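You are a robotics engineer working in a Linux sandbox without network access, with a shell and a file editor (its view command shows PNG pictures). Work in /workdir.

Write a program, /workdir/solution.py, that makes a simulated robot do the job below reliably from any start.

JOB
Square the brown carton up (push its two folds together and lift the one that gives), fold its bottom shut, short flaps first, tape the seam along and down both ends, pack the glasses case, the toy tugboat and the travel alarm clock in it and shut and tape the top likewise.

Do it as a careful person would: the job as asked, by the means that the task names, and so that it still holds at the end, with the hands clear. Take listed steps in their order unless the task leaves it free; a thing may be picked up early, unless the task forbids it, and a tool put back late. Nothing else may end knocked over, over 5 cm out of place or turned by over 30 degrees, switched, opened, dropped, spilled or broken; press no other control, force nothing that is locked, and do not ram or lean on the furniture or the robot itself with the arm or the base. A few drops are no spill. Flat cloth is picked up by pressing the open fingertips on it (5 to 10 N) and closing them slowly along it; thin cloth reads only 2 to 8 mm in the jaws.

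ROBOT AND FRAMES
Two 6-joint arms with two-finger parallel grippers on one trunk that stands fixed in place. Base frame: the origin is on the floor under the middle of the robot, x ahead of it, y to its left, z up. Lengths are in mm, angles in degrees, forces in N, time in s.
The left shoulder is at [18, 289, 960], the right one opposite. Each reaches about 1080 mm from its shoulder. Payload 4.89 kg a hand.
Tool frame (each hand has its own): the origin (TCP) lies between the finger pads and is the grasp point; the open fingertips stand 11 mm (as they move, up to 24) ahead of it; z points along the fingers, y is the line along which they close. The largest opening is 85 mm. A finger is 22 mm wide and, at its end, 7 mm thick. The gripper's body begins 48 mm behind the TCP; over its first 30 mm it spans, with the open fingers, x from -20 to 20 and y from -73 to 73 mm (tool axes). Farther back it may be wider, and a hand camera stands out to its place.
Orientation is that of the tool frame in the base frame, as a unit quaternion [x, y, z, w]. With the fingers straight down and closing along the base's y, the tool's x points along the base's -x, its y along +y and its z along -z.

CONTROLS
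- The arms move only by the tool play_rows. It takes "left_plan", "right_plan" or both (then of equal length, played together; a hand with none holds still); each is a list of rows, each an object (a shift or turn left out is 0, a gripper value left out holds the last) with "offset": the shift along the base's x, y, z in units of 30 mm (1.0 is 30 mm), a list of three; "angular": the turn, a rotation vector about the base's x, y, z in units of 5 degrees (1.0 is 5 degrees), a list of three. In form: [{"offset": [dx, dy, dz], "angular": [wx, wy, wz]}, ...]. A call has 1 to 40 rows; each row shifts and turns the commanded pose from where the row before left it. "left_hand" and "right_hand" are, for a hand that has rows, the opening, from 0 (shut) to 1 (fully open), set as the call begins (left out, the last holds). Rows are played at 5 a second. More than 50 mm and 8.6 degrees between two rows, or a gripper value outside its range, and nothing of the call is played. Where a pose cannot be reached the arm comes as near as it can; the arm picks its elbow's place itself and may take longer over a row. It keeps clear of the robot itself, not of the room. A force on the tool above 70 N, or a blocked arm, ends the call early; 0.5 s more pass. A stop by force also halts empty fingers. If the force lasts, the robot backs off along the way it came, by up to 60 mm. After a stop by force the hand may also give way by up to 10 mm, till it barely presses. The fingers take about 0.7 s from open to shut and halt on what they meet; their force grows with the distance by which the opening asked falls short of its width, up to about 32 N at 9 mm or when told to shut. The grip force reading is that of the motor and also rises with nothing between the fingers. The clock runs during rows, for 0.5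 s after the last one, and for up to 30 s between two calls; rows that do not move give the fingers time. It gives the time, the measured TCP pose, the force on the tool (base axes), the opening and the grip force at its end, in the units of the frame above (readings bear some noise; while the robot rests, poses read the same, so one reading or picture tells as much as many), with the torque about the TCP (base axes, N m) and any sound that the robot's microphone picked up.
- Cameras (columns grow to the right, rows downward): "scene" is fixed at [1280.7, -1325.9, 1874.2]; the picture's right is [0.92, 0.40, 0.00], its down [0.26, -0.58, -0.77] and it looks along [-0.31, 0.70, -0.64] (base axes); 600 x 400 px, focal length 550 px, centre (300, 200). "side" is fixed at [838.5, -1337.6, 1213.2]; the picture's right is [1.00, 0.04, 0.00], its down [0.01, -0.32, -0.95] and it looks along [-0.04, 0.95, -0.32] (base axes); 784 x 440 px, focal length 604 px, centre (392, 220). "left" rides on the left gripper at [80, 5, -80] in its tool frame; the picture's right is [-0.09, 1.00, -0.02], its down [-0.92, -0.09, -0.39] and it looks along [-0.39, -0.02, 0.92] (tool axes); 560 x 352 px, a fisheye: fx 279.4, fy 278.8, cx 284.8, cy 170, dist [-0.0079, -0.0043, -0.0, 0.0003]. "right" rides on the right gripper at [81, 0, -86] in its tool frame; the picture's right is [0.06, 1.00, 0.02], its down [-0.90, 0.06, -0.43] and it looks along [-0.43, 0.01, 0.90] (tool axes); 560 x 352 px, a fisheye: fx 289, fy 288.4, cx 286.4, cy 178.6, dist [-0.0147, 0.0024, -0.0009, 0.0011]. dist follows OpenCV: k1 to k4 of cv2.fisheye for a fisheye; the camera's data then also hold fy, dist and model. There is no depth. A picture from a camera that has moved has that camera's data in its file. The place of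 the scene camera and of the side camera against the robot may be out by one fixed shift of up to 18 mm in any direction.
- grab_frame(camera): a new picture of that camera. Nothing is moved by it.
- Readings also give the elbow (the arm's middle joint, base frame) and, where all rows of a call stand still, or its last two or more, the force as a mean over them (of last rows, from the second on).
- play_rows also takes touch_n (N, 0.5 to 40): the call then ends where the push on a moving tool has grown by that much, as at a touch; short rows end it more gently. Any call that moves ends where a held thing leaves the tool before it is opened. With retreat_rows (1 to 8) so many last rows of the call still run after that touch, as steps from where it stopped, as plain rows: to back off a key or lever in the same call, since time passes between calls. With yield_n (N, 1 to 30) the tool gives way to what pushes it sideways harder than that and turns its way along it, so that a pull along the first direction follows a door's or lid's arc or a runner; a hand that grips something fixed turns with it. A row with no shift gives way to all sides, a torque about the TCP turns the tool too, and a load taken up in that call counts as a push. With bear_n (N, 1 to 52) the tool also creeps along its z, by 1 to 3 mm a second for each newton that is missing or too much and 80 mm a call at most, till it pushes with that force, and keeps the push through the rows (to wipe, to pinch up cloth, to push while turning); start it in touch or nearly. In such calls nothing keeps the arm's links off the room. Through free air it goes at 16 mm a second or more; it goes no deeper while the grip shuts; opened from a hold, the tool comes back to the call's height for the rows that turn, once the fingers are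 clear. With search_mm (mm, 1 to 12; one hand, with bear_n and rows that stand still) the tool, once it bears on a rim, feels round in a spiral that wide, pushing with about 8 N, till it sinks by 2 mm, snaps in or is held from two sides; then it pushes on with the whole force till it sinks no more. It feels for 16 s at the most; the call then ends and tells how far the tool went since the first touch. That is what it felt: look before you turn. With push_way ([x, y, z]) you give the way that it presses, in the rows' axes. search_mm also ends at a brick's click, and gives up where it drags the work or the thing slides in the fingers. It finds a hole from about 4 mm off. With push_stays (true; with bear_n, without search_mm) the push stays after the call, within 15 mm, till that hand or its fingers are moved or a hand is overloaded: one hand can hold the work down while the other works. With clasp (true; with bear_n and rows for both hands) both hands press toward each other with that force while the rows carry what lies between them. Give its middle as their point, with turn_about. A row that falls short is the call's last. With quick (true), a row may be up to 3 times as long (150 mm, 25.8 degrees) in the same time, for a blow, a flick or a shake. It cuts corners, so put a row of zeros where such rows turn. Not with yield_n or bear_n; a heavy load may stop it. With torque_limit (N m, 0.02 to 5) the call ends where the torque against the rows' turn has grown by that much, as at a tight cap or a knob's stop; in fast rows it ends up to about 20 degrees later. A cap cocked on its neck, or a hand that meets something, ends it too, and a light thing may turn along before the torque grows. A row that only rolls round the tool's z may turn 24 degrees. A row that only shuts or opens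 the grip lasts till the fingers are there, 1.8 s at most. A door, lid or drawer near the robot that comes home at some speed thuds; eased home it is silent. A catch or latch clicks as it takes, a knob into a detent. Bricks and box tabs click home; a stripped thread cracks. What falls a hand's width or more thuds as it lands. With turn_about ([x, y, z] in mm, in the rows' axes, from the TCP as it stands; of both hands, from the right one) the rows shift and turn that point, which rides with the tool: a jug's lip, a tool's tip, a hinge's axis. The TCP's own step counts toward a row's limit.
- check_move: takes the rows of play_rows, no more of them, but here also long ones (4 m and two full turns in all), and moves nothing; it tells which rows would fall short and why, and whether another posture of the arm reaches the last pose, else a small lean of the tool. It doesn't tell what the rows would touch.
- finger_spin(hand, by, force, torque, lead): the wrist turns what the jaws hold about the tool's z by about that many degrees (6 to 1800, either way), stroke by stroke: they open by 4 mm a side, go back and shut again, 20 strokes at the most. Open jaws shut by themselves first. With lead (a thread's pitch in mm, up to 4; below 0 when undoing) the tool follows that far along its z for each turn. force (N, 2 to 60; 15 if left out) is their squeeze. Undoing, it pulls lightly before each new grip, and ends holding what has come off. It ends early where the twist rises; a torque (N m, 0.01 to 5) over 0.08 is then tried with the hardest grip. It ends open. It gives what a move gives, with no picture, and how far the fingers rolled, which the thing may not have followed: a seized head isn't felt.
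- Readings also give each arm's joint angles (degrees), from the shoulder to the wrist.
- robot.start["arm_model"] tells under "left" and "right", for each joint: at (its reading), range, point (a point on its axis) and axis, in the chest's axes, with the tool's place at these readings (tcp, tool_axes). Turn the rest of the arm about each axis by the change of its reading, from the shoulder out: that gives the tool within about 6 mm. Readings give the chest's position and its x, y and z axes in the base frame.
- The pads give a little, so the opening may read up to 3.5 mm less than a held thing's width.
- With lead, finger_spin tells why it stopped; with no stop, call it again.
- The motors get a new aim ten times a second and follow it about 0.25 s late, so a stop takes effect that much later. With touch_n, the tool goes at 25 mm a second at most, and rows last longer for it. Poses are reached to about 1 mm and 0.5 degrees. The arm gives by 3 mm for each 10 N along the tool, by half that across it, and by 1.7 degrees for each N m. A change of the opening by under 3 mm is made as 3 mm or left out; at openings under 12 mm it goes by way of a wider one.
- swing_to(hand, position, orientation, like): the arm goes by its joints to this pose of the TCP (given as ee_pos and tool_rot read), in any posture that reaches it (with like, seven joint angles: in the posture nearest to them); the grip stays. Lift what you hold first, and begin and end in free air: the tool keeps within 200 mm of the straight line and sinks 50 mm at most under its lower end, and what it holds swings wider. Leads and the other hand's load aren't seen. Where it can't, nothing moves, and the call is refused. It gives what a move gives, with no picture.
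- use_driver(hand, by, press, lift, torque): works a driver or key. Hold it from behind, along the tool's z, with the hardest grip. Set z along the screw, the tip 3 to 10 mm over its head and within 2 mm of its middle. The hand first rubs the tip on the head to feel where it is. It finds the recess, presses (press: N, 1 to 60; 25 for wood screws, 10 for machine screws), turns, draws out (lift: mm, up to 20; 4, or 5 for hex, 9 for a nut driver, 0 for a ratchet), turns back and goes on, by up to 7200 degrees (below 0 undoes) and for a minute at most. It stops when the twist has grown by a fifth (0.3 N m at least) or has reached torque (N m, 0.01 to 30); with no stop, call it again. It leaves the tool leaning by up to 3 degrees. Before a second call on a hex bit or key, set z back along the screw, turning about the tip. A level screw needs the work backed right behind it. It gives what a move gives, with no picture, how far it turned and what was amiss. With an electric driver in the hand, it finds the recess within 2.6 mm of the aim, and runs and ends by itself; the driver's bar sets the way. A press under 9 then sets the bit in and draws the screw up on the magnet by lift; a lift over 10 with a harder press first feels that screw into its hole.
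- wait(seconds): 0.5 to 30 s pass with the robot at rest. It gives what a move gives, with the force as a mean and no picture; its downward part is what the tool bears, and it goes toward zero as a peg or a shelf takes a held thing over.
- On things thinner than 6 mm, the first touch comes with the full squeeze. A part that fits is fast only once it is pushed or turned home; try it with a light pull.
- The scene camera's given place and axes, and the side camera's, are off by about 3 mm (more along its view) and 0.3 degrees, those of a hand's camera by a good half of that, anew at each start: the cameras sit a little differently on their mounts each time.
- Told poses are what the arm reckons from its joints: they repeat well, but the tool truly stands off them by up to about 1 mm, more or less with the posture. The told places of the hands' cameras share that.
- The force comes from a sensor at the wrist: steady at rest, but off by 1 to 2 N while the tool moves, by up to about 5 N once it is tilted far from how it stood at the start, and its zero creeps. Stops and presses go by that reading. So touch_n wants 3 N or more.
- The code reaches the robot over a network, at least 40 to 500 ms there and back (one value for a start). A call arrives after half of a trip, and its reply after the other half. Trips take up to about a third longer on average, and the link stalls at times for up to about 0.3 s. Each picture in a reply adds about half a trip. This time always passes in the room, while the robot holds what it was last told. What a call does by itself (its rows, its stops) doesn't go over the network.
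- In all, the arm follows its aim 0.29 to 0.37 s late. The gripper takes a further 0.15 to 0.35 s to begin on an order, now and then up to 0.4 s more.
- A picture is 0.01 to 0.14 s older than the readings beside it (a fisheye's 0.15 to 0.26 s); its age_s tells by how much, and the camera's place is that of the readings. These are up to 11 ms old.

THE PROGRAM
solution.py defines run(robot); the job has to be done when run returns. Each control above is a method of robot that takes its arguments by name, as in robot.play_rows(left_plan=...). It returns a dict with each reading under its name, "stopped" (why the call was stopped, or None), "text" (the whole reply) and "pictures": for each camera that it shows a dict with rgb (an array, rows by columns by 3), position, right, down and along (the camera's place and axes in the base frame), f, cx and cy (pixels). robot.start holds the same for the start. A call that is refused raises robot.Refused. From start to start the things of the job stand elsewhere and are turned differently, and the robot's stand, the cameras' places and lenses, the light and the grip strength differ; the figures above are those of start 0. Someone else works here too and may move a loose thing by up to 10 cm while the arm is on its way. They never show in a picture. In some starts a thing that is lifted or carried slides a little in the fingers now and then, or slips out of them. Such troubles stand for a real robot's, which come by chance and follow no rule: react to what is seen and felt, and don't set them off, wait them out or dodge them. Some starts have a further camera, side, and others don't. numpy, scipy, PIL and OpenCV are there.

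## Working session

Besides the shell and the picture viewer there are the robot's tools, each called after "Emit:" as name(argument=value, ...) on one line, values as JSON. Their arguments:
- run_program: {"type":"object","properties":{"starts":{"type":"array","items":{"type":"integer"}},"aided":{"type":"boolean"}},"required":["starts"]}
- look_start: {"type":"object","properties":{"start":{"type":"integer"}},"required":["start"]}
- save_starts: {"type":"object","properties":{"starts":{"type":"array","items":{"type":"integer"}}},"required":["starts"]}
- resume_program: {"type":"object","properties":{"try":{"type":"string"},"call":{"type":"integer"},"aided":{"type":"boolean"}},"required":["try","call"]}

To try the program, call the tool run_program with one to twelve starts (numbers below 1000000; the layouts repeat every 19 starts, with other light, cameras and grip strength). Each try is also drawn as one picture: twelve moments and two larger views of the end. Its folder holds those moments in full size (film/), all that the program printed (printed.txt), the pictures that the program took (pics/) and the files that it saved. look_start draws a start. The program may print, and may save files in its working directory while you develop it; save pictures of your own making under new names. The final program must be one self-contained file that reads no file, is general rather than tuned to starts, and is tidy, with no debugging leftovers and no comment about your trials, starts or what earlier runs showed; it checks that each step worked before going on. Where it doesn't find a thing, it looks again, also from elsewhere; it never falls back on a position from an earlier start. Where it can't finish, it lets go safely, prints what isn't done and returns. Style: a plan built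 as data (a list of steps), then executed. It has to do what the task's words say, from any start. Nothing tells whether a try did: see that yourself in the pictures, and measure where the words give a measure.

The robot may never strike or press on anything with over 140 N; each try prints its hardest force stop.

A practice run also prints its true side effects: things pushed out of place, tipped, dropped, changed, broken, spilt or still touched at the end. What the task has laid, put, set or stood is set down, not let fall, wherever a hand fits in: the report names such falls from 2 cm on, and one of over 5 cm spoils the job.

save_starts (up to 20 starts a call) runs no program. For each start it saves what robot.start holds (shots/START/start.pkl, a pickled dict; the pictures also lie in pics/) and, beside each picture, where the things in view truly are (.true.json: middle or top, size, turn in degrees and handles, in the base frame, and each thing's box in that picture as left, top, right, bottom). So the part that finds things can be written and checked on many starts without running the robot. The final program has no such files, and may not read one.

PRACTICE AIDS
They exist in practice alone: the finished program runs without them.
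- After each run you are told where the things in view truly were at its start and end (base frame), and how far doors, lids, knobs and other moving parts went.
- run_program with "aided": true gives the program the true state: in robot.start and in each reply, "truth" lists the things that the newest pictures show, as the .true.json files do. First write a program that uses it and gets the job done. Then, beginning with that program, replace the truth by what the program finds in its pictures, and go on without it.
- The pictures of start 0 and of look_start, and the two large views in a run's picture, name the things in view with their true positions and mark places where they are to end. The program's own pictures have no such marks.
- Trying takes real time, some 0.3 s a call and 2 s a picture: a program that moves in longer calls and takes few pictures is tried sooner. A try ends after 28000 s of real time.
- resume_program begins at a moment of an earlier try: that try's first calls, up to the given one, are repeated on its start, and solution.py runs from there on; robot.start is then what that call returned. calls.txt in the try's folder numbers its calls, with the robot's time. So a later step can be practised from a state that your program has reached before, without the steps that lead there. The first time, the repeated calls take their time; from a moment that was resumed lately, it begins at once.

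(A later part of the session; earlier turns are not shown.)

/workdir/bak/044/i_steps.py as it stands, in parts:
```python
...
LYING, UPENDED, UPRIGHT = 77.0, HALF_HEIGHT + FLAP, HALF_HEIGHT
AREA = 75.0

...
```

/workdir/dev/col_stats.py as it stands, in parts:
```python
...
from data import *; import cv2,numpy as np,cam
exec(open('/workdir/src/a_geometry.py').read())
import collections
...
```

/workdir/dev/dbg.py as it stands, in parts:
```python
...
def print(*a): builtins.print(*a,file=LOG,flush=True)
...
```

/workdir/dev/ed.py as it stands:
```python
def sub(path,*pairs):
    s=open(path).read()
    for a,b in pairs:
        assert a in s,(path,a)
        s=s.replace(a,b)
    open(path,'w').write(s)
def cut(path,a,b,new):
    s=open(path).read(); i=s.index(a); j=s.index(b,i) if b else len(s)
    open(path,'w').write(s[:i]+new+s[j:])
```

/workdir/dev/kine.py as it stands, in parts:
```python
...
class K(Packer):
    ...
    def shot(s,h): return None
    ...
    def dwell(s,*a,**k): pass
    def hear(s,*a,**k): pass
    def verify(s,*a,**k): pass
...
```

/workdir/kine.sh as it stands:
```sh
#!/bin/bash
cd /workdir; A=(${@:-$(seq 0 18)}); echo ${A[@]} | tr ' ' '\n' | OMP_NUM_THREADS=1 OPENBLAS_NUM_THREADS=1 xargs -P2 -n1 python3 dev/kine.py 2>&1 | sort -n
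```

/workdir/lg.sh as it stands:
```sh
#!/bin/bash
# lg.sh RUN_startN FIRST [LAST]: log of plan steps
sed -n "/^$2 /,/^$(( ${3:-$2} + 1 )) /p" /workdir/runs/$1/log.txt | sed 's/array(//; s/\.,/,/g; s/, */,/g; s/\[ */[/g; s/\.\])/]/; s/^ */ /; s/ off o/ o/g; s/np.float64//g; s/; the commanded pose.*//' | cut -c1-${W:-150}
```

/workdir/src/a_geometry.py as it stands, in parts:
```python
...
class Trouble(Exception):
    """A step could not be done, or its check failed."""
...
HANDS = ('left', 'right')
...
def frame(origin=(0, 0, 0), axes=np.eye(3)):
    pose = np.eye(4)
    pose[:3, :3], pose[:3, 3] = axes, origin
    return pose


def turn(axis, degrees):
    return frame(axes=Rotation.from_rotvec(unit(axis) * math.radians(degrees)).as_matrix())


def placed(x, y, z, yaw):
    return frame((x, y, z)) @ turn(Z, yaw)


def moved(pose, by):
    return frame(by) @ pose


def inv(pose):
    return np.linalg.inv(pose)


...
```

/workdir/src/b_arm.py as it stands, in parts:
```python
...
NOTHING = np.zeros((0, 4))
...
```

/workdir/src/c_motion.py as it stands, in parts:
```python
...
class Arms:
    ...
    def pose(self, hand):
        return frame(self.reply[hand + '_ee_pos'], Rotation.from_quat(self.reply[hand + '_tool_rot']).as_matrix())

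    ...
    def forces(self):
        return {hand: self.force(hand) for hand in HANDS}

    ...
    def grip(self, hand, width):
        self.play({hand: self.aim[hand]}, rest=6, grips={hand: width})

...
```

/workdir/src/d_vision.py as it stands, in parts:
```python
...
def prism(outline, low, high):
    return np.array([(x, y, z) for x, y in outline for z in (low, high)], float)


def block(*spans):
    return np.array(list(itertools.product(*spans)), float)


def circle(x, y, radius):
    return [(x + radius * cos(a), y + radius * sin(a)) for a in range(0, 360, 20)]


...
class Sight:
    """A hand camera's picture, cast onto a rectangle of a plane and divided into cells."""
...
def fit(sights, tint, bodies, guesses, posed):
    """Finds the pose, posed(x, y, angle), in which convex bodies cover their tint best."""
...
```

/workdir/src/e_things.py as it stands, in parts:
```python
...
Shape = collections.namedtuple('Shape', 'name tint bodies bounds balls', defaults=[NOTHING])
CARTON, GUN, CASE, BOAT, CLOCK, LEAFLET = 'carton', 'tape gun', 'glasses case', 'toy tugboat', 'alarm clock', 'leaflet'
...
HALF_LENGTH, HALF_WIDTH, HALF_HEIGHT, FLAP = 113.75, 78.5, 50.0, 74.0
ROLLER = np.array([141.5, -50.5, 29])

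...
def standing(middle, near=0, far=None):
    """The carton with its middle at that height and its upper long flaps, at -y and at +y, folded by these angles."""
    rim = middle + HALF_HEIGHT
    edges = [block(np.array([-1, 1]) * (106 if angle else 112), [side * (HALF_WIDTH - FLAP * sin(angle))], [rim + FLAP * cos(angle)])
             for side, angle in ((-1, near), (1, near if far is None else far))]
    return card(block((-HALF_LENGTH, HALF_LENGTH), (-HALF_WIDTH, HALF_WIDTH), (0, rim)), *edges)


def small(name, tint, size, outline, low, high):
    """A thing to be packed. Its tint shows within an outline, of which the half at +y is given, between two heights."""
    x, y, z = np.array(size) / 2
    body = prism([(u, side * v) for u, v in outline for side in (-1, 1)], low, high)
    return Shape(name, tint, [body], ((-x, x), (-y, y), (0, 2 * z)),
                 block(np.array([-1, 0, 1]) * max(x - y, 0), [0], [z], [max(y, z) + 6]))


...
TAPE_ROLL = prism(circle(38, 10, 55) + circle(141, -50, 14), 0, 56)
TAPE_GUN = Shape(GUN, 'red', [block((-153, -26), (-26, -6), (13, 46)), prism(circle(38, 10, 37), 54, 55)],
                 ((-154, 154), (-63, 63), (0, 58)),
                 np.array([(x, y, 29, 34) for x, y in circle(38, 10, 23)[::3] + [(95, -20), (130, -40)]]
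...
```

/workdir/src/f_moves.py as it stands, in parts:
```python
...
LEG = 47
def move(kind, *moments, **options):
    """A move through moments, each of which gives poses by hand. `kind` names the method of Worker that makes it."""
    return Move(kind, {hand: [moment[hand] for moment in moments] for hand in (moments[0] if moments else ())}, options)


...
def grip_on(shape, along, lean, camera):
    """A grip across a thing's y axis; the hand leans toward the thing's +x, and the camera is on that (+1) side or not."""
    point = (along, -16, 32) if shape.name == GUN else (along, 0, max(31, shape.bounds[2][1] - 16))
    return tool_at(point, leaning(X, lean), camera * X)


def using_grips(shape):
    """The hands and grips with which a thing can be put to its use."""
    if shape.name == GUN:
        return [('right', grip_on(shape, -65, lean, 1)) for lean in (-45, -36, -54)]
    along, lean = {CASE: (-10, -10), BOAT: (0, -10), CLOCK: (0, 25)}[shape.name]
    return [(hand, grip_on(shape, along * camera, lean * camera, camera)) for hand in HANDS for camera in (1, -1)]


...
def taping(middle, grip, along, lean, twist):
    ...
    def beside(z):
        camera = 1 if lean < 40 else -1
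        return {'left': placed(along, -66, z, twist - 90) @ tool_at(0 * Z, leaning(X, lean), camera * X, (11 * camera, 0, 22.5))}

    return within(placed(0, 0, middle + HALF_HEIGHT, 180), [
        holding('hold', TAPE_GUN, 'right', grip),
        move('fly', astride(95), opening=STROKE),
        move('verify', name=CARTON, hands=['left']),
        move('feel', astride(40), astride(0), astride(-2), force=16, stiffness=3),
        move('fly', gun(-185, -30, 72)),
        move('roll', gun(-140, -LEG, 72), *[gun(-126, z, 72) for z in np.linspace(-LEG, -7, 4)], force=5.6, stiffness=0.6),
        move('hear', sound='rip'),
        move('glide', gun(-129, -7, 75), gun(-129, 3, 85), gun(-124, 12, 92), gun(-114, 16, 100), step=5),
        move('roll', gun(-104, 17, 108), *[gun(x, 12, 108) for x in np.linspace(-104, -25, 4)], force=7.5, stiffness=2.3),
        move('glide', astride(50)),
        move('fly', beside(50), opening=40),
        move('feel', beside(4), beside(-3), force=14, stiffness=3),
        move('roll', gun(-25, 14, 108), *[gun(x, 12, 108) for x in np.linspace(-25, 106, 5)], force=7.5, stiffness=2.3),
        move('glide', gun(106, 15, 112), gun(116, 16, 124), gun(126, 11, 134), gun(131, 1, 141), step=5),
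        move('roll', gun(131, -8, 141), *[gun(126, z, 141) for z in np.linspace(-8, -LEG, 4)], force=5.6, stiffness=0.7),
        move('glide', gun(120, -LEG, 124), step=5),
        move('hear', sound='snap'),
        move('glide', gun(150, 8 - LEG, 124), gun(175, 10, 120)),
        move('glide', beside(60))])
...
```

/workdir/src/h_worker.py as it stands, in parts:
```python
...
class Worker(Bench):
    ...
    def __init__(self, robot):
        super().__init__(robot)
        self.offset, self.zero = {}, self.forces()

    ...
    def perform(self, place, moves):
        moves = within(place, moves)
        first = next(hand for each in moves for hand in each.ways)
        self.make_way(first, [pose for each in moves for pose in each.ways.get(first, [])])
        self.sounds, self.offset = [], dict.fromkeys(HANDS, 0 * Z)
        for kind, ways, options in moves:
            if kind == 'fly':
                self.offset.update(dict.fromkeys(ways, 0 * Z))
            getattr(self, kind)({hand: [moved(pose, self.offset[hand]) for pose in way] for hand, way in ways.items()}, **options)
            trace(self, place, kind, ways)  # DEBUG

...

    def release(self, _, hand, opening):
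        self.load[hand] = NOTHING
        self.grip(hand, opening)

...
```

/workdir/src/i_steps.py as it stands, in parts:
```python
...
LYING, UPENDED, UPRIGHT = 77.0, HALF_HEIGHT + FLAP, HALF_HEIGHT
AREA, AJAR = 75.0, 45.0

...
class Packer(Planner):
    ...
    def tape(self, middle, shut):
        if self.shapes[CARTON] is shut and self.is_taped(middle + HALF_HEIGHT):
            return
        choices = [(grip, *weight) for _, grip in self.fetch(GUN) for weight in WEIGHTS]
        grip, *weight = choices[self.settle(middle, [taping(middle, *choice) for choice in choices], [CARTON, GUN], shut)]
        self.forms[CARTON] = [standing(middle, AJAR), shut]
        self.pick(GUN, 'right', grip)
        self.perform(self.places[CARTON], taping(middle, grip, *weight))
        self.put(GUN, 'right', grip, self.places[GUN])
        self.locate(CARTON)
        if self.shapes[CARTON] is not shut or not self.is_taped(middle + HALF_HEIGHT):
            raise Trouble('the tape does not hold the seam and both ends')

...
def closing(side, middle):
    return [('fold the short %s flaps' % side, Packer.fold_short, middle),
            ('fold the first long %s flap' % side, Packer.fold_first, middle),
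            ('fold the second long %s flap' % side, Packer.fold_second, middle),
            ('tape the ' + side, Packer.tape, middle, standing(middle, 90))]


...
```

```bash
cd /workdir && cat > /tmp/e.py <<'E'
exec(open('/workdir/dev/ed.py').read())
sub('src/a_geometry.py',("def placed(","def turn_about(point, axis, degrees):\n    return frame(point) @ turn(axis, degrees) @ frame(-point)\n\n\ndef placed("))
sub('src/e_things.py',("TAPE_GUN = Shape(GUN, 'red', [block((-153, -26), (-26, -6), (13, 46)), prism(circle(38, 10, 37), 54, 55)],\n                 ((-154","HUB = prism(circle(36.5, 10, 36), 54, 55)\nTAPE_GUN = Shape(GUN, 'red', [block((-153, -26), (-26, -6), (13, 46)), HUB], ((-154"),
("def small(",'''def closed(middle):
    """The carton with its upper flaps down; its bounds leave them room to spring back."""
    return standing(middle, 90)._replace(bounds=standing(middle, AJAR).bounds)


def small('''),
("ROLLER =","AJAR = 45.0\nROLLER ="))
sub('src/f_moves.py',("grip_on(shape, -65, lean, 1)) for lean in (-45, -36, -54)","grip_on(shape, -54, lean, 1)) for lean in (-37, -43)"),
("        move('roll', gun(-140, -LEG, 72)","        move('gauge', hand='right', grip=grip),\n        move('roll', gun(-140, -LEG, 72)"),
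("beside(50), opening=40","beside(55), opening=40"))
sub('src/h_worker.py',("self.offset, self.zero = {}, self.forces()","self.offset, self.slip, self.zero = {}, {}, self.forces()"),
("self.sounds, self.offset = [], dict.fromkeys(HANDS, 0 * Z)","self.sounds, self.offset, self.slip = [], dict.fromkeys(HANDS, 0 * Z), dict.fromkeys(HANDS, np.eye(4))"),
("            getattr(self, kind)({hand: [moved(pose, self.offset[hand]) for pose in way] for hand, way in ways.items()}, **options)",
"            ways = {hand: [moved(pose @ self.slip[hand], self.offset[hand]) for pose in way] for hand, way in ways.items()}\n            getattr(self, kind)(ways, **options)"),
("    def release(",'''    def gauge(self, _, hand, grip):
        """Sees from its hub how far the gun has slid and sagged in the jaws; later poses make up for that."""
        def slipped(x, y, sag):
            return moved(turn_about(grip[:3, 3], Y, sag), (x, y, 0))

        gun = self.pose(hand) @ inv(grip)
        sight = Sight((self.shot(hand)[0], (NOTHING[:, :3], NOTHING[:, 3])), gun @ frame((30, 5, 55)), (55, 55), 0.7)
        sight.colour -= math.log(255)
        found = fit([sight], 'red', [HUB], [(0, 0, sag) for sag in (0, 8, 16)], lambda *slip: gun @ slipped(*slip))
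        change = inv(gun) @ found.pose
        x, sag = (change @ grip - grip)[0, 3], math.degrees(math.asin(change[0, 2]))
        print('  gauge %.1f %.1f q%.2f' % (x, sag, found.quality))  # DEBUG
        if found.quality < 0.4 or abs(x) > 20 or abs(sag) > 16:
            raise Trouble('the tape gun sits askew in the hand')
        self.slip[hand] = inv(grip) @ turn_about(ROLLER, Y, 0.35 * sag) @ inv(slipped(x, 0, sag)) @ grip

    def release('''))
sub('src/i_steps.py',("AREA, AJAR = 75.0, 45.0","AREA = 75.0"),("[CARTON, GUN], shut)]","[CARTON, GUN], standing(middle, 90))]"),("Packer.tape, middle, standing(middle, 90))","Packer.tape, middle, closed(middle))"))
sub('dev/kine.py',("    def hear(","    def gauge(s,*a,**k): pass\n    def hear("))
E
python3 /tmp/e.py; V=1 ./kine.sh 1 4 17 13; ./mk.sh dev/r.py; ./lg.sh 046_start9 2 | head -30
```

```text
1 ok sim 1010 cpu 20 work [637 -42 715.] -50 2.55; flat [ 662 -100 715.] -60 0.12; park glasses case left [807 188 715.] -30 0.43; park toy tugboat left [857 313 715.] -30 0.92; park alarm clock right [1015 -228 715.] -150 0.76
4 ok sim 924 cpu 24 work [ 489 -109 716.] -60 3.15; flat [ 553 -106 716.] -100 0.25; park tape gun left [ 348 -371 716.] -90 0.45
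13 ok sim 943 cpu 30 work [591 -35 712.] -50 2.88; flat [613 -69 712.] -140 0.18; park glasses case left [732 273 712.] 30 1.01; park toy tugboat right [932 -82 712.] 150 0.75; park alarm clock right [ 516 -390 712.] 30 0.79
17 ok sim 897 cpu 21 work [624 -36 718.] -50 2.59; flat [672 -87 718.] -30 0.12; park toy tugboat left [813 290 718.] -90 0.64; park alarm clock left [662 231 718.] 180 0.83
 2 put aside what is in the way t40.5
 locate case (758,81) -45 err -1 1 0 1.00/3277 0.30/2112
 park glasses case left [749. 216. 711.] -30 0.36
 verify glasses case -0.66
 TROUBLE something is in the way of the left hand t84
 TRUTH ltf=0.0 ftf=0.0 lw=2.0 btf=0.0 rtf=-0.0 bw=178.0 lbf=0.0 rw=2.0 fbf=0.0 bbf=0.0 box [712.0,-228.0,790.0] -17.0 case [814.0,49.0,727.0] -46.0; t
 locate case (813,47) -46 err -2 1 -0 1.00/3347 0.46/2236
 locate case (815,47) -46 err -3 0 0 1.00/3262 0.30/2114
 park glasses case left [771. 196. 711.] -30 0.58
 verify glasses case -0.44
 verify glasses case -0.43
 take l F[-0.3,-0.2,0.0] o52 g28 | r F[-0.1,1.5,-0.7] o85 g0  t114
 glide l F[-0.1,-0.3,-1.1] o52  t116
 land l F[0.1,0.2,1.8] o52  t128
 glide l F[-0.2,0.3,1.0] o74  t133
 locate case (767,198) 150 err -2 0 0 1.00/3215 0.31/2101
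 locate tugboat (641,41) 132 err -3 -0 0 0.95/810 0.61/482
 park toy tugboat left [717. 363. 711.] 150 1.2
 verify toy tugboat -0.28
 verify toy tugboat 0.33
 take l F[0.1,0.4,0.1] o42 g28 | r F[-0.6,-0.2,-0.9] o85 g0  t154
 glide l F[-0.0,0.3,-0.8] o42  t156
 land l F[0.2,-0.3,1.8] o42  t168
 glide l F[0.1,-0.3,0.5] o64  t172
 locate tugboat (717,363) 150 err -4 -0 0 0.94/829 0.64/487
 locate clock (585,-26) -89 err 1 3 -0 1.00/819 0.59/524
 park alarm clock left [616. 292. 711.] -90 0.74
 verify alarm clock -0.46
 verify alarm clock -0.36
 take l F[-0.3,-0.2,0.3] o56 g27 | r F[0.3,1.0,-1.0] o85 g0  t201
```

```bash
cd /workdir
mkdir -p bak/049 && cp src/* bak/049/
```

```text
(no output)
```

Emit:
run_program(starts=[1,3,4,5,6,8,13,18], aided=true)

```text
start 1: the program ran to its end; ended at 1711 s after 546 calls; force stops 0; side effects: none; picture: runs/049_start1/film.png
truly, at the start (base frame, mm): brown carton middle [782.0, -193.0, 716.0], turned -75.0 degrees; glasses case middle [774.0, 12.0, 731.0], turned -25.0 degrees; brown carton inside top [741.0, -204.0, 793.0], turned -75.0 degrees; toy tugboat middle [642.0, -58.0, 737.0], turned -11.0 degrees; travel alarm clock middle [547.0, -171.0, 742.0], turned 148.0 degrees; brown carton front bottom flap middle [699.0, -215.0, 716.0], turned to 0.0 degrees (shut 90.0, open 0.0); brown carton back bottom flap middle [738.0, -360.0, 725.0], turned to 0.0 degrees (shut 90.0, open 0.0); brown carton left bottom flap middle [693.0, -181.0, 723.0], turned to 0.0 degrees (shut 90.0, open 0.0); brown carton right bottom flap middle [751.0, -393.0, 719.0], turned to -0.0 degrees (shut 90.0, open 0.0); brown carton left wall middle [773.0, -159.0, 723.0], turned to 2.0 degrees (shut 90.0,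 open 0.0); brown carton back wall middle [821.0, -338.0, 725.0], turned to 178.0 degrees (shut 90.0, open 0.0); brown carton left top flap middle [853.0, -138.0, 723.0], turned to 0.0 degrees (shut 90.0, open 0.0)
truly, at the end (base frame, mm): brown carton middle [686.0, 14.0, 765.0], turned -50.0 degrees; glasses case middle [581.0, -43.0, 738.0], turned -52.0 degrees; brown carton inside top [628.0, -35.0, 722.0], turned -50.0 degrees; toy tugboat middle [646.0, -4.0, 741.0], turned -47.0 degrees; travel alarm clock middle [682.0, -96.0, 749.0], turned 41.0 degrees
truly, parts that move: brown carton front bottom flap turns from 90 (shut) to 0 (open) degrees: 0 at the start, -0.1 to 90.3 on the way, 90 at the end; brown carton back bottom flap turns from 90 (shut) to 0 (open) degrees: 0 at the start, 0 to 90.3 on the way, 90 at the end; brown carton left bottom flap turns from 90 (shut) to 0 (open) degrees: 0 at the start, -0.1 to 122.5 on the way, 89.7 at the end; brown carton right bottom flap turns from 90 (shut) to 0 (open) degrees: -0 at the start, -0 to 124.7 on the way, 89.7 at the end; brown carton left wall turns from 90 (shut) to 0 (open) degrees: 2 at the start, 2 to 135 on the way, 89.8 at the end; brown carton back wall turns from 90 (shut) to 0 (open) degrees: 178 at the start, 45 to 178 on the way, 90.2 at the end; brown carton left top flap turns from 90 (shut) to 0 (open) degrees: 0 at the start, -0.1 to 123.6 on the way, 89.9 at the end; brown carton front top flap turns from 90 (shut) to 0 (open) degrees: 0 at the start, -0.1 to 90.2 on the way, 90.2 at the end
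T 14 stopped in row 11 (left hand): the held thing left the tool
T 14 stopped in row 23 (left hand): the held thing left the tool

start 3: the program ran to its end; ended at 1086 s after 347 calls; force stops 0; side effects: none; picture: runs/049_start3/film.png
truly, at the start (base frame, mm): brown carton middle [846.0, -347.0, 715.0], turned -61.0 degrees; glasses case middle [855.0, -114.0, 729.0], turned 55.0 degrees; brown carton inside top [809.0, -367.0, 791.0], turned -61.0 degrees; toy tugboat middle [682.0, -221.0, 735.0], turned 66.0 degrees; travel alarm clock middle [609.0, -111.0, 740.0], turned -102.0 degrees; brown carton left bottom flap middle [757.0, -355.0, 721.0], turned to 0.0 degrees (shut 90.0, open 0.0); brown carton front bottom flap middle [770.0, -388.0, 715.0], turned to 0.0 degrees (shut 90.0, open 0.0); brown carton left wall middle [829.0, -316.0, 721.0], turned to 2.0 degrees (shut 90.0, open 0.0); brown carton back bottom flap middle [842.0, -520.0, 724.0], turned to 0.0 degrees (shut 90.0, open 0.0)
truly, at the end (base frame, mm): brown carton middle [606.0, -104.0, 837.0], turned -49.0 degrees; glasses case middle [886.0, 25.0, 729.0], turned 60.0 degrees; brown carton inside top [664.0, -53.0, 879.0], turned -49.0 degrees; toy tugboat middle [786.0, 96.0, 735.0], turned 60.0 degrees; travel alarm clock middle [962.0, -67.0, 740.0], turned -89.0 degrees; brown carton front bottom flap middle [606.0, -103.0, 923.0], turned to 0.6 degrees (shut 90.0, open 0.0); brown carton right bottom flap middle [714.0, -111.0, 892.0], turned to 72.6 degrees (shut 90.0, open 0.0); brown carton left bottom flap middle [615.0, 3.0, 892.0], turned to 72.1 degrees (shut 90.0, open 0.0); brown carton right wall middle [737.0, -138.0, 836.0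], turned to 89.5 degrees (shut 90.0, open 0.0); brown carton front top flap middle [603.0, -106.0, 750.0], turned to -5.6 degrees (shut 90.0, open 0.0); brown carton back bottom flap middle [719.0, -7.0, 922.0], turned to 7.2 degrees (shut 90.0, open 0.0); brown carton left wall middle [591.0, 31.0, 836.0], turned to 89.5 degrees (shut 90.0, open 0.0); brown carton back wall middle [723.0, -4.0, 836.0], turned to 90.5 degrees (shut 90.0, open 0.0); brown carton right top flap middle [737.0, -138.0, 754.0], turned to 1.3 degrees (shut 90.0, open 0.0); brown carton left top flap middle [590.0, 32.0, 754.0], turned to -1.3 degrees (shut 90.0, open 0.0); brown carton back top flap middle [719.0, -7.0, 750.0], turned to 7.4 degrees (shut 90.0, open 0.0)
truly, parts that move: brown carton left bottom flap turns from 90 (shut) to 0 (open) degrees: 0 at the start, 0 to 122.3 on the way, 72.1 at the end; brown carton front bottom flap turns from 90 (shut) to 0 (open) degrees: 0 at the start, 0 to 2.9 on the way, 0.6 at the end; brown carton left wall turns from 90 (shut) to 0 (open) degrees: 2 at the start, 2 to 135 on the way, 89.5 at the end; brown carton back bottom flap turns from 90 (shut) to 0 (open) degrees: 0 at the start, 0 to 15.8 on the way, 7.2 at the end; brown carton left top flap turns from 90 (shut) to 0 (open) degrees: 0 at the start, -1.4 to 0 on the way, -1.3 at the end; brown carton front top flap turns from 90 (shut) to 0 (open) degrees: 0 at the start, -5.6 to 13.5 on the way, -5.6 at the end; brown carton back top flap turns from 90 (shut) to 0 (open) degrees: 0 at the start, -6.4 to 7.4 on the way, 7.4 at the end; brown carton back wall turns from 90 (shut) to 0 (open) degrees: 178 at the start, 45 to 178 on the way, 90.5 at the end
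T 9 the left hand has missed its flap
T 9 the left hand has missed its flap
T 9 the left hand has missed its flap
GAVE UP

start 4: the program ran to its end; ended at 1268 s after 493 calls; force stops 2, the hardest at 77 N; side effects: none; picture: runs/049_start4/film.png
truly, at the start (base frame, mm): brown carton middle [577.0, -6.0, 718.0], turned -94.0 degrees; glasses case middle [895.0, 138.0, 732.0], turned -50.0 degrees; brown carton inside top [535.0, -3.0, 794.0], turned -94.0 degrees; toy tugboat middle [861.0, 45.0, 738.0], turned 64.0 degrees; travel alarm clock middle [800.0, 132.0, 743.0], turned -133.0 degrees; leaflet middle [807.0, -292.0, 848.0], turned -126.0 degrees; brown carton back top flap middle [652.0, -161.0, 727.0], turned to 0.0 degrees (shut 90.0, open 0.0); brown carton back wall middle [566.0, -155.0, 727.0], turned to 178.0 degrees (shut 90.0, open 0.0); brown carton back bottom flap middle [480.0, -149.0, 727.0], turned to 0.0 degrees (shut 90.0, open 0.0); brown carton front top flap middle [663.0, -12.0, 718.0], turned to 0.0 degrees (shut 90.0, open 0.0); red tape gun middle [358.0, -361.0, 745.0], turned -52.0 degrees; brown carton left top flap middle [661.0, 23.0, 724.0], turned to 0.0 degrees (shut 90.0, open 0.0); brown carton left wall middle [579.0, 29.0, 724.0], turned to 2.0 degrees (shut 90.0, open 0.0); brown carton front bottom flap middle [490.0, 0.0, 718.0], turned to 0.0 degrees (shut 90.0, open 0.0)
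truly, at the end (base frame, mm): brown carton middle [587.0, -67.0, 766.0], turned -56.0 degrees; glasses case middle [476.0, -105.0, 739.0], turned 122.0 degrees; brown carton inside top [523.0, -109.0, 724.0], turned -56.0 degrees; toy tugboat middle [546.0, -79.0, 744.0], turned 126.0 degrees; travel alarm clock middle [569.0, -174.0, 750.0], turned -150.0 degrees
truly, parts that move: brown carton back top flap turns from 90 (shut) to 0 (open) degrees: 0 at the start, -0.2 to 18.3 on the way, 6.3 at the end; brown carton back wall turns from 90 (shut) to 0 (open) degrees: 178 at the start, 45 to 178 on the way, 87.6 at the end; brown carton back bottom flap turns from 90 (shut) to 0 (open) degrees: 0 at the start, 0 to 90.3 on the way, 90 at the end; brown carton front top flap turns from 90 (shut) to 0 (open) degrees: 0 at the start, -0.2 to 18.1 on the way, 0.6 at the end; brown carton left top flap turns from 90 (shut) to 0 (open) degrees: 0 at the start, -0.1 to 123.9 on the way, 87.4 at the end; brown carton left wall turns from 90 (shut) to 0 (open) degrees: 2 at the start, 2 to 135 on the way, 92.4 at the end; brown carton front bottom flap turns from 90 (shut) to 0 (open) degrees: 0 at the start, 0 to 90.3 on the way, 90 at the end; brown carton left bottom flap turns from 90 (shut) to 0 (open) degrees: 0 at the start, -0.1 to 122.8 on the way, 89.7 at the end
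T 15 the alarm clock has moved
T 17 stopped in row 28 (left hand): the force on the tool passed its limit at 77 N
T 17 stopped in row 28 (right hand): the force on the tool passed its limit at 74 N
T 17 the carton is not to be seen as it should be
T 17 the carton is not to be seen as it should be
T 17 the carton is not to be seen as it should be
GAVE UP

start 5: the program ran to its end; ended at 772 s after 292 calls; force stops 1, the hardest at 75 N; side effects: none; picture: runs/049_start5/film.png
truly, at the start (base frame, mm): brown carton middle [765.0, -326.0, 722.0], turned -45.0 degrees; glasses case middle [689.0, 46.0, 736.0], turned 155.0 degrees; brown carton inside top [735.0, -356.0, 799.0], turned -45.0 degrees; toy tugboat middle [511.0, -53.0, 742.0], turned 53.0 degrees; travel alarm clock middle [576.0, -163.0, 747.0], turned 131.0 degrees; brown carton left bottom flap middle [682.0, -360.0, 728.0], turned to 0.0 degrees (shut 90.0, open 0.0); brown carton front bottom flap middle [704.0, -387.0, 722.0], turned to 0.0 degrees (shut 90.0, open 0.0); brown carton left top flap middle [798.0, -243.0, 728.0], turned to 0.0 degrees (shut 90.0, open 0.0); brown carton left wall middle [740.0, -301.0, 728.0], turned to 2.0 degrees (shut 90.0, open 0.0)
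truly, at the end (base frame, mm): brown carton middle [478.0, -154.0, 844.0], turned -45.0 degrees; glasses case middle [742.0, 98.0, 736.0], turned 150.0 degrees; brown carton inside top [532.0, -100.0, 886.0], turned -45.0 degrees; toy tugboat middle [736.0, 266.0, 742.0], turned 60.0 degrees; travel alarm clock middle [791.0, -27.0, 747.0], turned 120.0 degrees; brown carton front bottom flap middle [478.0, -155.0, 930.0], turned to -0.7 degrees (shut 90.0, open 0.0); brown carton back bottom flap middle [582.0, -48.0, 930.0], turned to 7.4 degrees (shut 90.0, open 0.0); brown carton right bottom flap middle [585.0, -153.0, 899.0], turned to 72.7 degrees (shut 90.0, open 0.0); brown carton left bottom flap middle [478.0, -46.0, 899.0], turned to 73.9 degrees (shut 90.0, open 0.0)
truly, parts that move: brown carton left bottom flap turns from 90 (shut) to 0 (open) degrees: 0 at the start, 0 to 123.3 on the way, 73.9 at the end; brown carton front bottom flap turns from 90 (shut) to 0 (open) degrees: 0 at the start, -0.7 to 0 on the way, -0.7 at the end; brown carton left top flap turns from 90 (shut) to 0 (open) degrees: 0 at the start, -0.2 to 0.1 on the way, -0.2 at the end; brown carton left wall turns from 90 (shut) to 0 (open) degrees: 2 at the start, 2 to 135 on the way, 90.5 at the end; brown carton front top flap turns from 90 (shut) to 0 (open) degrees: 0 at the start, 0 to 13.4 on the way, 7.4 at the end; brown carton back top flap turns from 90 (shut) to 0 (open) degrees: 0 at the start, -9.6 to 0.4 on the way, -6.7 at the end; brown carton back wall turns from 90 (shut) to 0 (open) degrees: 178 at the start, 45 to 178 on the way, 89.5 at the end; brown carton right top flap turns from 90 (shut) to 0 (open) degrees: -0 at the start, -0 to 0.3 on the way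, 0.3 at the end
T 8 stopped in row 30 (left hand): the force on the tool passed its limit at 75 N
T 8 the carton is not to be seen as it should be
T 8 the carton is not to be seen as it should be
T 8 the carton is not to be seen as it should be
GAVE UP

start 6: the program ran to its end; ended at 1670 s after 530 calls; force stops 0; side effects: none; picture: runs/049_start6/film.png
truly, at the start (base frame, mm): brown carton middle [768.0, -248.0, 712.0], turned -34.0 degrees; glasses case middle [659.0, 38.0, 726.0], turned 44.0 degrees; brown carton inside top [745.0, -283.0, 789.0], turned -34.0 degrees; toy tugboat middle [703.0, -63.0, 732.0], turned 179.0 degrees; travel alarm clock middle [539.0, -96.0, 737.0], turned -84.0 degrees; brown carton left bottom flap middle [693.0, -297.0, 718.0], turned to 0.0 degrees (shut 90.0, open 0.0); brown carton front bottom flap middle [720.0, -319.0, 712.0], turned to 0.0 degrees (shut 90.0, open 0.0); brown carton left wall middle [739.0, -228.0, 718.0], turned to 2.0 degrees (shut 90.0, open 0.0); brown carton left top flap middle [785.0, -160.0, 718.0], turned to 0.0 degrees (shut 90.0, open 0.0)
truly, at the end (base frame, mm): brown carton middle [633.0, 3.0, 760.0], turned -38.0 degrees; glasses case middle [542.0, -73.0, 733.0], turned -40.0 degrees; brown carton inside top [586.0, -57.0, 718.0], turned -38.0 degrees; toy tugboat middle [596.0, -19.0, 738.0], turned -34.0 degrees; travel alarm clock middle [652.0, -107.0, 744.0], turned -129.0 degrees
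truly, parts that move: brown carton left bottom flap turns from 90 (shut) to 0 (open) degrees: 0 at the start, -0.1 to 124.6 on the way, 89.7 at the end; brown carton front bottom flap turns from 90 (shut) to 0 (open) degrees: 0 at the start, 0 to 90.3 on the way, 90 at the end; brown carton left wall turns from 90 (shut) to 0 (open) degrees: 2 at the start, 2 to 135 on the way, 89.9 at the end; brown carton left top flap turns from 90 (shut) to 0 (open) degrees: 0 at the start, -0.1 to 122.3 on the way, 89.9 at the end; brown carton front top flap turns from 90 (shut) to 0 (open) degrees: 0 at the start, -0.1 to 90.3 on the way, 90.2 at the end; brown carton back top flap turns from 90 (shut) to 0 (open) degrees: 0 at the start, 0 to 90.3 on the way, 90.2 at the end; brown carton back wall turns from 90 (shut) to 0 (open) degrees: 178 at the start, 45 to 178 on the way, 90.1 at the end; brown carton right top flap turns from 90 (shut) to 0 (open) degrees: -0 at the start, -0 to 124.5 on the way, 89.9 at the end
T 10 stopped in row 6 (right hand): the held thing left the tool

start 8: the program ran to its end; ended at 1524 s after 528 calls; force stops 0; side effects: none; picture: runs/049_start8/film.png
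truly, at the start (base frame, mm): brown carton middle [840.0, -325.0, 718.0], turned -56.0 degrees; glasses case middle [692.0, -242.0, 733.0], turned -129.0 degrees; brown carton inside top [805.0, -349.0, 795.0], turned -56.0 degrees; toy tugboat middle [720.0, -53.0, 739.0], turned 131.0 degrees; travel alarm clock middle [843.0, -151.0, 744.0], turned 12.0 degrees; brown carton front bottom flap middle [769.0, -374.0, 718.0], turned to 0.0 degrees (shut 90.0, open 0.0); brown carton left bottom flap middle [752.0, -342.0, 725.0], turned to 0.0 degrees (shut 90.0, open 0.0); brown carton back bottom flap middle [853.0, -498.0, 727.0], turned to 0.0 degrees (shut 90.0, open 0.0); brown carton right bottom flap middle [876.0, -524.0, 721.0], turned to -0.0 degrees (shut 90.0, open 0.0); brown carton left wall middle [821.0, -296.0, 725.0], turned to 2.0 degrees (shut 90.0, open 0.0); brown carton left top flap middle [889.0, -250.0, 725.0], turned to 0.0 degrees (shut 90.0, open 0.0); brown carton back wall middle [925.0, -449.0, 727.0], turned to 178.0 degrees (shut 90.0, open 0.0)
truly, at the end (base frame, mm): brown carton middle [673.0, -27.0, 767.0], turned -50.0 degrees; glasses case middle [567.0, -80.0, 740.0], turned 127.0 degrees; brown carton inside top [614.0, -76.0, 724.0], turned -50.0 degrees; toy tugboat middle [635.0, -44.0, 744.0], turned 131.0 degrees; travel alarm clock middle [668.0, -140.0, 751.0], turned -140.0 degrees
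truly, parts that move: brown carton front bottom flap turns from 90 (shut) to 0 (open) degrees: 0 at the start, -1.3 to 90.3 on the way, 90 at the end; brown carton left bottom flap turns from 90 (shut) to 0 (open) degrees: 0 at the start, 0 to 123.2 on the way, 89.7 at the end; brown carton back bottom flap turns from 90 (shut) to 0 (open) degrees: 0 at the start, 0 to 90.3 on the way, 90 at the end; brown carton right bottom flap turns from 90 (shut) to 0 (open) degrees: -0 at the start, -0.1 to 121.9 on the way, 89.7 at the end; brown carton left wall turns from 90 (shut) to 0 (open) degrees: 2 at the start, 2 to 135 on the way, 89.7 at the end; brown carton left top flap turns from 90 (shut) to 0 (open) degrees: 0 at the start, -0.1 to 123.9 on the way, 90 at the end; brown carton back wall turns from 90 (shut) to 0 (open) degrees: 178 at the start, 45 to 178 on the way, 90.3 at the end; brown carton front top flap turns from 90 (shut) to 0 (open) degrees: 0 at the start, 0 to 90.3 on the way, 90.3 at the end

start 13: the program ran to its end; ended at 831 s after 286 calls; force stops 0; side effects: none; picture: runs/049_start13/film.png
truly, at the start (base frame, mm): brown carton middle [509.0, -57.0, 713.0], turned -140.0 degrees; glasses case middle [855.0, 132.0, 728.0], turned -32.0 degrees; brown carton inside top [482.0, -25.0, 790.0], turned -140.0 degrees; toy tugboat middle [699.0, 25.0, 734.0], turned 158.0 degrees; travel alarm clock middle [763.0, -65.0, 739.0], turned -102.0 degrees; leaflet middle [800.0, -356.0, 844.0], turned -137.0 degrees; brown carton left bottom flap middle [483.0, 28.0, 720.0], turned to 0.0 degrees (shut 90.0, open 0.0); brown carton front top flap middle [565.0, -123.0, 713.0], turned to 0.0 degrees (shut 90.0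, open 0.0); brown carton left top flap middle [589.0, -98.0, 720.0], turned to 0.0 degrees (shut 90.0, open 0.0); brown carton back top flap middle [450.0, -220.0, 722.0], turned to 0.0 degrees (shut 90.0, open 0.0); brown carton front bottom flap middle [453.0, 9.0, 713.0], turned to 0.0 degrees (shut 90.0, open 0.0); brown carton left wall middle [536.0, -35.0, 720.0], turned to 2.0 degrees (shut 90.0, open 0.0)
truly, at the end (base frame, mm): brown carton middle [455.0, -153.0, 835.0], turned -47.0 degrees; glasses case middle [928.0, -79.0, 728.0], turned -30.0 degrees; brown carton inside top [511.0, -100.0, 877.0], turned -47.0 degrees; toy tugboat middle [537.0, -368.0, 734.0], turned -150.0 degrees; travel alarm clock middle [540.0, -536.0, 739.0], turned -150.0 degrees; brown carton back bottom flap middle [568.0, -49.0, 922.0], turned to 0.6 degrees (shut 90.0, open 0.0); brown carton back wall middle [568.0, -49.0, 835.0], turned to 90.8 degrees (shut 90.0, open 0.0); brown carton right bottom flap middle [564.0, -156.0, 892.0], turned to 71.7 degrees (shut 90.0, open 0.0); brown carton left bottom flap middle [459.0, -46.0, 891.0], turned to 71.9 degrees (shut 90.0, open 0.0); brown carton front bottom flap middle [457.0, -151.0, 922.0], turned to 3.9 degrees (shut 90.0, open 0.0); brown carton left wall middle [435.0, -20.0, 835.0], turned to 89.2 degrees (shut 90.0, open 0.0); brown carton back top flap middle [571.0, -46.0, 749.0], turned to -6.2 degrees (shut 90.0, open 0.0); brown carton left top flap middle [435.0, -20.0, 753.0], turned to -0.0 degrees (shut 90.0, open 0.0); brown carton front top flap middle [457.0, -151.0, 749.0], turned to 4.9 degrees (shut 90.0, open 0.0); leaflet middle [800.0, -356.0, 844.0], turned -137.0 degrees
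truly, parts that move: brown carton left bottom flap turns from 90 (shut) to 0 (open) degrees: 0 at the start, 0 to 123 on the way, 71.9 at the end; brown carton front top flap turns from 90 (shut) to 0 (open) degrees: 0 at the start, -8.6 to 4.9 on the way, 4.9 at the end; brown carton left top flap turns from 90 (shut) to 0 (open) degrees: 0 at the start, -0.1 to 0 on the way, -0 at the end; brown carton back top flap turns from 90 (shut) to 0 (open) degrees: 0 at the start, -6.2 to 14.6 on the way, -6.2 at the end; brown carton front bottom flap turns from 90 (shut) to 0 (open) degrees: 0 at the start, 0 to 15.8 on the way, 3.9 at the end; brown carton left wall turns from 90 (shut) to 0 (open) degrees: 2 at the start, 2 to 135 on the way, 89.2 at the end; brown carton back bottom flap turns from 90 (shut) to 0 (open) degrees: 0 at the start, 0 to 2.8 on the way, 0.6 at the end; brown carton back wall turns from 90 (shut) to 0 (open) degrees: 178 at the start, 45 to 178 on the way, 90.8 at the end
T 6 right hand out of reach, approached as far as the arm can: row 2 (row 2: the arm would meet the robot's body; short by 16.0 mm and 0.0 degrees)
T 9 the left hand has missed its flap
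T 9 the left hand has missed its flap
T 9 the left hand has missed its flap
GAVE UP

start 18: the program ran to its end; ended at 974 s after 345 calls; force stops 0; side effects: none; picture: runs/049_start18/film.png
truly, at the start (base frame, mm): brown carton middle [791.0, -154.0, 723.0], turned 52.0 degrees; glasses case middle [620.0, -51.0, 737.0], turned 33.0 degrees; brown carton inside top [824.0, -180.0, 799.0], turned 52.0 degrees; toy tugboat middle [654.0, 72.0, 743.0], turned -126.0 degrees; travel alarm clock middle [557.0, -4.0, 748.0], turned 92.0 degrees; brown carton left top flap middle [704.0, -131.0, 729.0], turned to 0.0 degrees (shut 90.0, open 0.0); brown carton left wall middle [769.0, -182.0, 729.0], turned to 2.0 degrees (shut 90.0, open 0.0); brown carton back top flap middle [816.0, 17.0, 732.0], turned to 0.0 degrees (shut 90.0, open 0.0); brown carton front top flap middle [723.0, -101.0, 723.0], turned to 0.0 degrees (shut 90.0, open 0.0); brown carton left bottom flap middle [834.0, -233.0, 729.0], turned to 0.0 degrees (shut 90.0, open 0.0)
truly, at the end (base frame, mm): brown carton middle [663.0, 50.0, 845.0], turned 135.0 degrees; glasses case middle [766.0, 357.0, 737.0], turned -30.0 degrees; brown carton inside top [609.0, -4.0, 887.0], turned 135.0 degrees; toy tugboat middle [887.0, -260.0, 743.0], turned -120.0 degrees; travel alarm clock middle [1015.0, -191.0, 748.0], turned 90.0 degrees; brown carton front bottom flap middle [663.0, 50.0, 931.0], turned to 0.0 degrees (shut 90.0, open 0.0); brown carton back bottom flap middle [553.0, -57.0, 931.0], turned to 0.1 degrees (shut 90.0, open 0.0); brown carton left bottom flap middle [662.0, -57.0, 901.0], turned to 72.4 degrees (shut 90.0, open 0.0); brown carton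 right bottom flap middle [554.0, 49.0, 901.0], turned to 72.1 degrees (shut 90.0, open 0.0); brown carton left wall middle [687.0, -83.0, 845.0], turned to 89.2 degrees (shut 90.0, open 0.0); brown carton right wall middle [528.0, 75.0, 845.0], turned to 89.2 degrees (shut 90.0, open 0.0); brown carton back wall middle [553.0, -58.0, 845.0], turned to 90.8 degrees (shut 90.0, open 0.0)
truly, parts that move: brown carton left top flap turns from 90 (shut) to 0 (open) degrees: 0 at the start, -0.1 to 0 on the way, -0.1 at the end; brown carton left wall turns from 90 (shut) to 0 (open) degrees: 2 at the start, 2 to 135 on the way, 89.2 at the end; brown carton back top flap turns from 90 (shut) to 0 (open) degrees: 0 at the start, 0 to 0.1 on the way, 0.1 at the end; brown carton front top flap turns from 90 (shut) to 0 (open) degrees: 0 at the start, 0 to 0.3 on the way, 0.3 at the end; brown carton left bottom flap turns from 90 (shut) to 0 (open) degrees: 0 at the start, -0.1 to 122.7 on the way, 72.4 at the end; brown carton back wall turns from 90 (shut) to 0 (open) degrees: 178 at the start, 45 to 178 on the way, 90.8 at the end; brown carton front bottom flap turns from 90 (shut) to 0 (open) degrees: 0 at the start, 0 to 0 on the way, 0 at the end; brown carton back bottom flap turns from 90 (shut) to 0 (open) degrees: 0 at the start, 0 to 0.1 on the way, 0.1 at the end
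T 4 the tape gun has moved
T 7 the carton is not to be seen as it should be
T 7 the carton is not to be seen as it should be
T 7 the carton is not to be seen as it should be
GAVE UP
```

```bash
cd /workdir
W=140; for r in 3 13 5; do echo "== $r"; ./lg.sh 049_start$r 7 8 | sed -n '4,15p'; done; echo == 4; ./lg.sh 049_start4 16 17 | sed -n '5,22p'; echo == 18; ./lg.sh 049_start18 7 | grep -i 'carton' | head -6;  echo == 8; ./lg.sh 049_start8 7 8 | sed -n '5,15p'
```

```text
== 3
 dwell l F[0.3,-0.7,3.1] o0 | r F[-0.7,-0.5,3.3] o0  t621
 glide l F[-0.3,-0.0,-0.6] o0 | r F[-0.4,-0.7,0.1] o0  t625
 locate carton (591,-104) 135 err -17 1 -0 0.87/30824
 TRUTH fbf=0.0 bbf=0.5 rbf=72.7 lbf=72.3 rw=89.4 bw=90.6 lw=89.4 ftf=0.3 box [603.0,-117.0,879.0] -45.0
 8 fold the first long bottom flap t638.1
 glide l F[0.1,-0.5,-0.0] o51  t668
 glide l F[0.1,4.6,4.3] o77  t677
 dwell l F[1.4,5.1,5.0] o77 | r F[-0.2,-3.1,2.4] o85  t683
 glide l F[0.0,-0.7,-0.4] o52  t688
 glide r F[-0.3,0.5,-0.1] o85  t691
 locate carton (569,-152) -48 err 4 -4 1 0.50/25843
 locate carton (561,-145) -49 err 14 -2 2 0.44/27137
== 13
 dwell l F[1.5,0.3,2.5] o0 | r F[-1.3,-0.1,2.4] o0  t432
 glide l F[-0.1,-0.3,-0.4] o0 | r F[-0.4,0.2,-0.2] o0  t435
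 locate carton (564,-34) 131 err -20 -1 -1 0.94/25518
 TRUTH fbf=0.3 bbf=0.1 rbf=71.8 lbf=72.2 rw=89.4 bw=90.6 lw=89.4 box [578.0,-49.0,878.0] -50.0
 8 fold the first long bottom flap t446.9
 glide r F[-0.4,0.4,0.2] o51  t465
 glide r F[0.1,-4.9,4.8] o75  t473
 dwell l F[0.0,5.1,2.8] o85 | r F[1.3,-8.0,6.2] o60  t478
 glide r F[-0.2,0.3,-0.1] o51  t484
 glide l F[-0.1,-0.5,-0.1] o85  t486
 locate carton (616,-12) -47 err 1 0 0 0.62/23223
 locate carton (609,-9) -46 err 9 3 -1 0.76/22389
== 5
 dwell l F[-0.4,0.1,3.1] o0 | r F[-0.6,0.5,3.0] o0  t481
 glide l F[-0.5,1.1,0.3] o0 | r F[-0.0,-0.1,-0.4] o0  t485
 locate carton (535,-61) 135 err -21 2 -0 0.91/22212
 TRUTH fbf=0.0 bbf=0.0 rbf=72.8 lbf=72.8 rw=89.8 bw=90.2 lw=89.8 ftf=0.2 box [549.0,-77.0,886.0] -45.0
 8 fold the first long bottom flap t497.4
 glide l F[0.3,0.2,-0.2] o51  t527
 TROUBLE stopped in row 30 (left hand): the force on the tool passed its limit at 75 N t534
 TRUTH lbf=91.7 bbf=18.3 fbf=-0.7 rbf=73.9 bw=87.6 lw=92.4 rw=92.4 ftf=13.4 ltf=-0.2 btf=-6.8 rtf=0.3 box [532.0,-103.0,885.0] -46.0 case [742.0,98.0,
 locate carton (502,-132) -137 err -44 -3 2 0.33/20966
 locate carton (506,-84) -44 err 30 6 -1 0.43/17417
 find leaflet (1071,-82) -43  0.90/82849
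 find gun (1034,-466) 31  0.92/16319
== 4
 glide l F[-0.1,-0.0,-0.5] o0 | r F[-0.0,-0.4,-0.5] o0  t979
 locate carton (488,-94) 126 err -17 -1 -1 0.90/19346
 TRUTH btf=1.2 ftf=1.4 rtf=72.4 ltf=72.9 bw=90.2 rw=89.8 lw=89.8 bbf=90.1 rbf=89.8 lbf=89.8 fbf=90.1 box [499.0,-107.0,724.0] -55.0
 17 fold the first long top flap t990.6
 glide l F[0.3,-0.3,0.1] o51  t1020
 TROUBLE stopped in row 28 (left hand): the force on the tool passed its limit at 77 N t1026
 TRUTH ltf=93.3 ftf=18.1 btf=-0.2 bw=92.6 rtf=73.5 lw=87.4 bbf=90.1 lbf=89.8 fbf=90.1 rbf=89.8 rw=87.4 box [480.0,-123.0,724.0] -56.0 case [437.0,-126
 locate carton (464,-105) 124 err -24 -3 -0 0.53/17344
 locate carton (479,-127) 123 err 3 -3 1 0.43/14646
 find leaflet (810,-297) -128  0.64/175595
 find gun (363,-370) -89  0.96/4550
 find carton (479,-125) 123 err 1 -2 1 0.59/47436
 locate carton (466,-107) 123 err -21 -3 1 0.58/17039
 glide r F[-0.2,-0.1,-0.0] o51  t1091
 TROUBLE stopped in row 28 (right hand): the force on the tool passed its limit at 74 N t1098
 TRUTH ltf=91.9 btf=18.1 ftf=0.4 bw=87.6 lw=92.4 rtf=74.5 lbf=89.7 bbf=90.0 fbf=90.0 rbf=89.7 box [516.0,-114.0,724.0] -55.0 case [469.0,-110.0,739.0]
 locate carton (525,-105) 124 err -2 4 -0 0.40/15819
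 locate carton (523,-104) 124 err -4 3 0 0.56/14803
== 18
 verify carton -0.38
 locate carton (611,-8) -46 err -4 1 1 0.53/19245
 locate carton (606,-4) 135 err -2 -2 0 0.52/23644
 find carton (609,-6) 135 err 2 -2 0 0.72/106397
 locate carton (613,-9) -46 err -7 1 1 0.53/17174
 locate carton (606,-4) 135 err -3 -2 0 0.54/23553
== 8
 glide l F[-0.3,-0.6,-0.6] o0 | r F[-0.3,0.3,-0.0] o0  t508
 locate carton (604,-62) 129 err -16 1 1 0.94/28221
 TRUTH bbf=0.5 fbf=0.4 lbf=72.7 rbf=71.9 bw=90.8 lw=89.2 rw=89.2 box [613.0,-75.0,883.0] -50.0
 8 fold the first long bottom flap t521.4
 glide l F[0.3,-0.2,0.1] o51  t549
 glide l F[-0.9,-1.6,6.4] o51  t557
 dwell l F[-0.9,-1.7,5.7] o51 | r F[-0.1,0.6,1.8] o85  t562
 glide l F[0.5,-0.5,-0.4] o50  t566
 glide r F[-0.0,-0.0,0.2] o85  t569
 locate carton (608,-79) -52 err 10 2 1 0.61/25838
 TRUTH fbf=-1.3 bbf=40.9 lbf=88.5 rbf=83.3 lw=92.3 bw=87.7 rw=92.3 box [615.0,-86.0,883.0] -51.0
```

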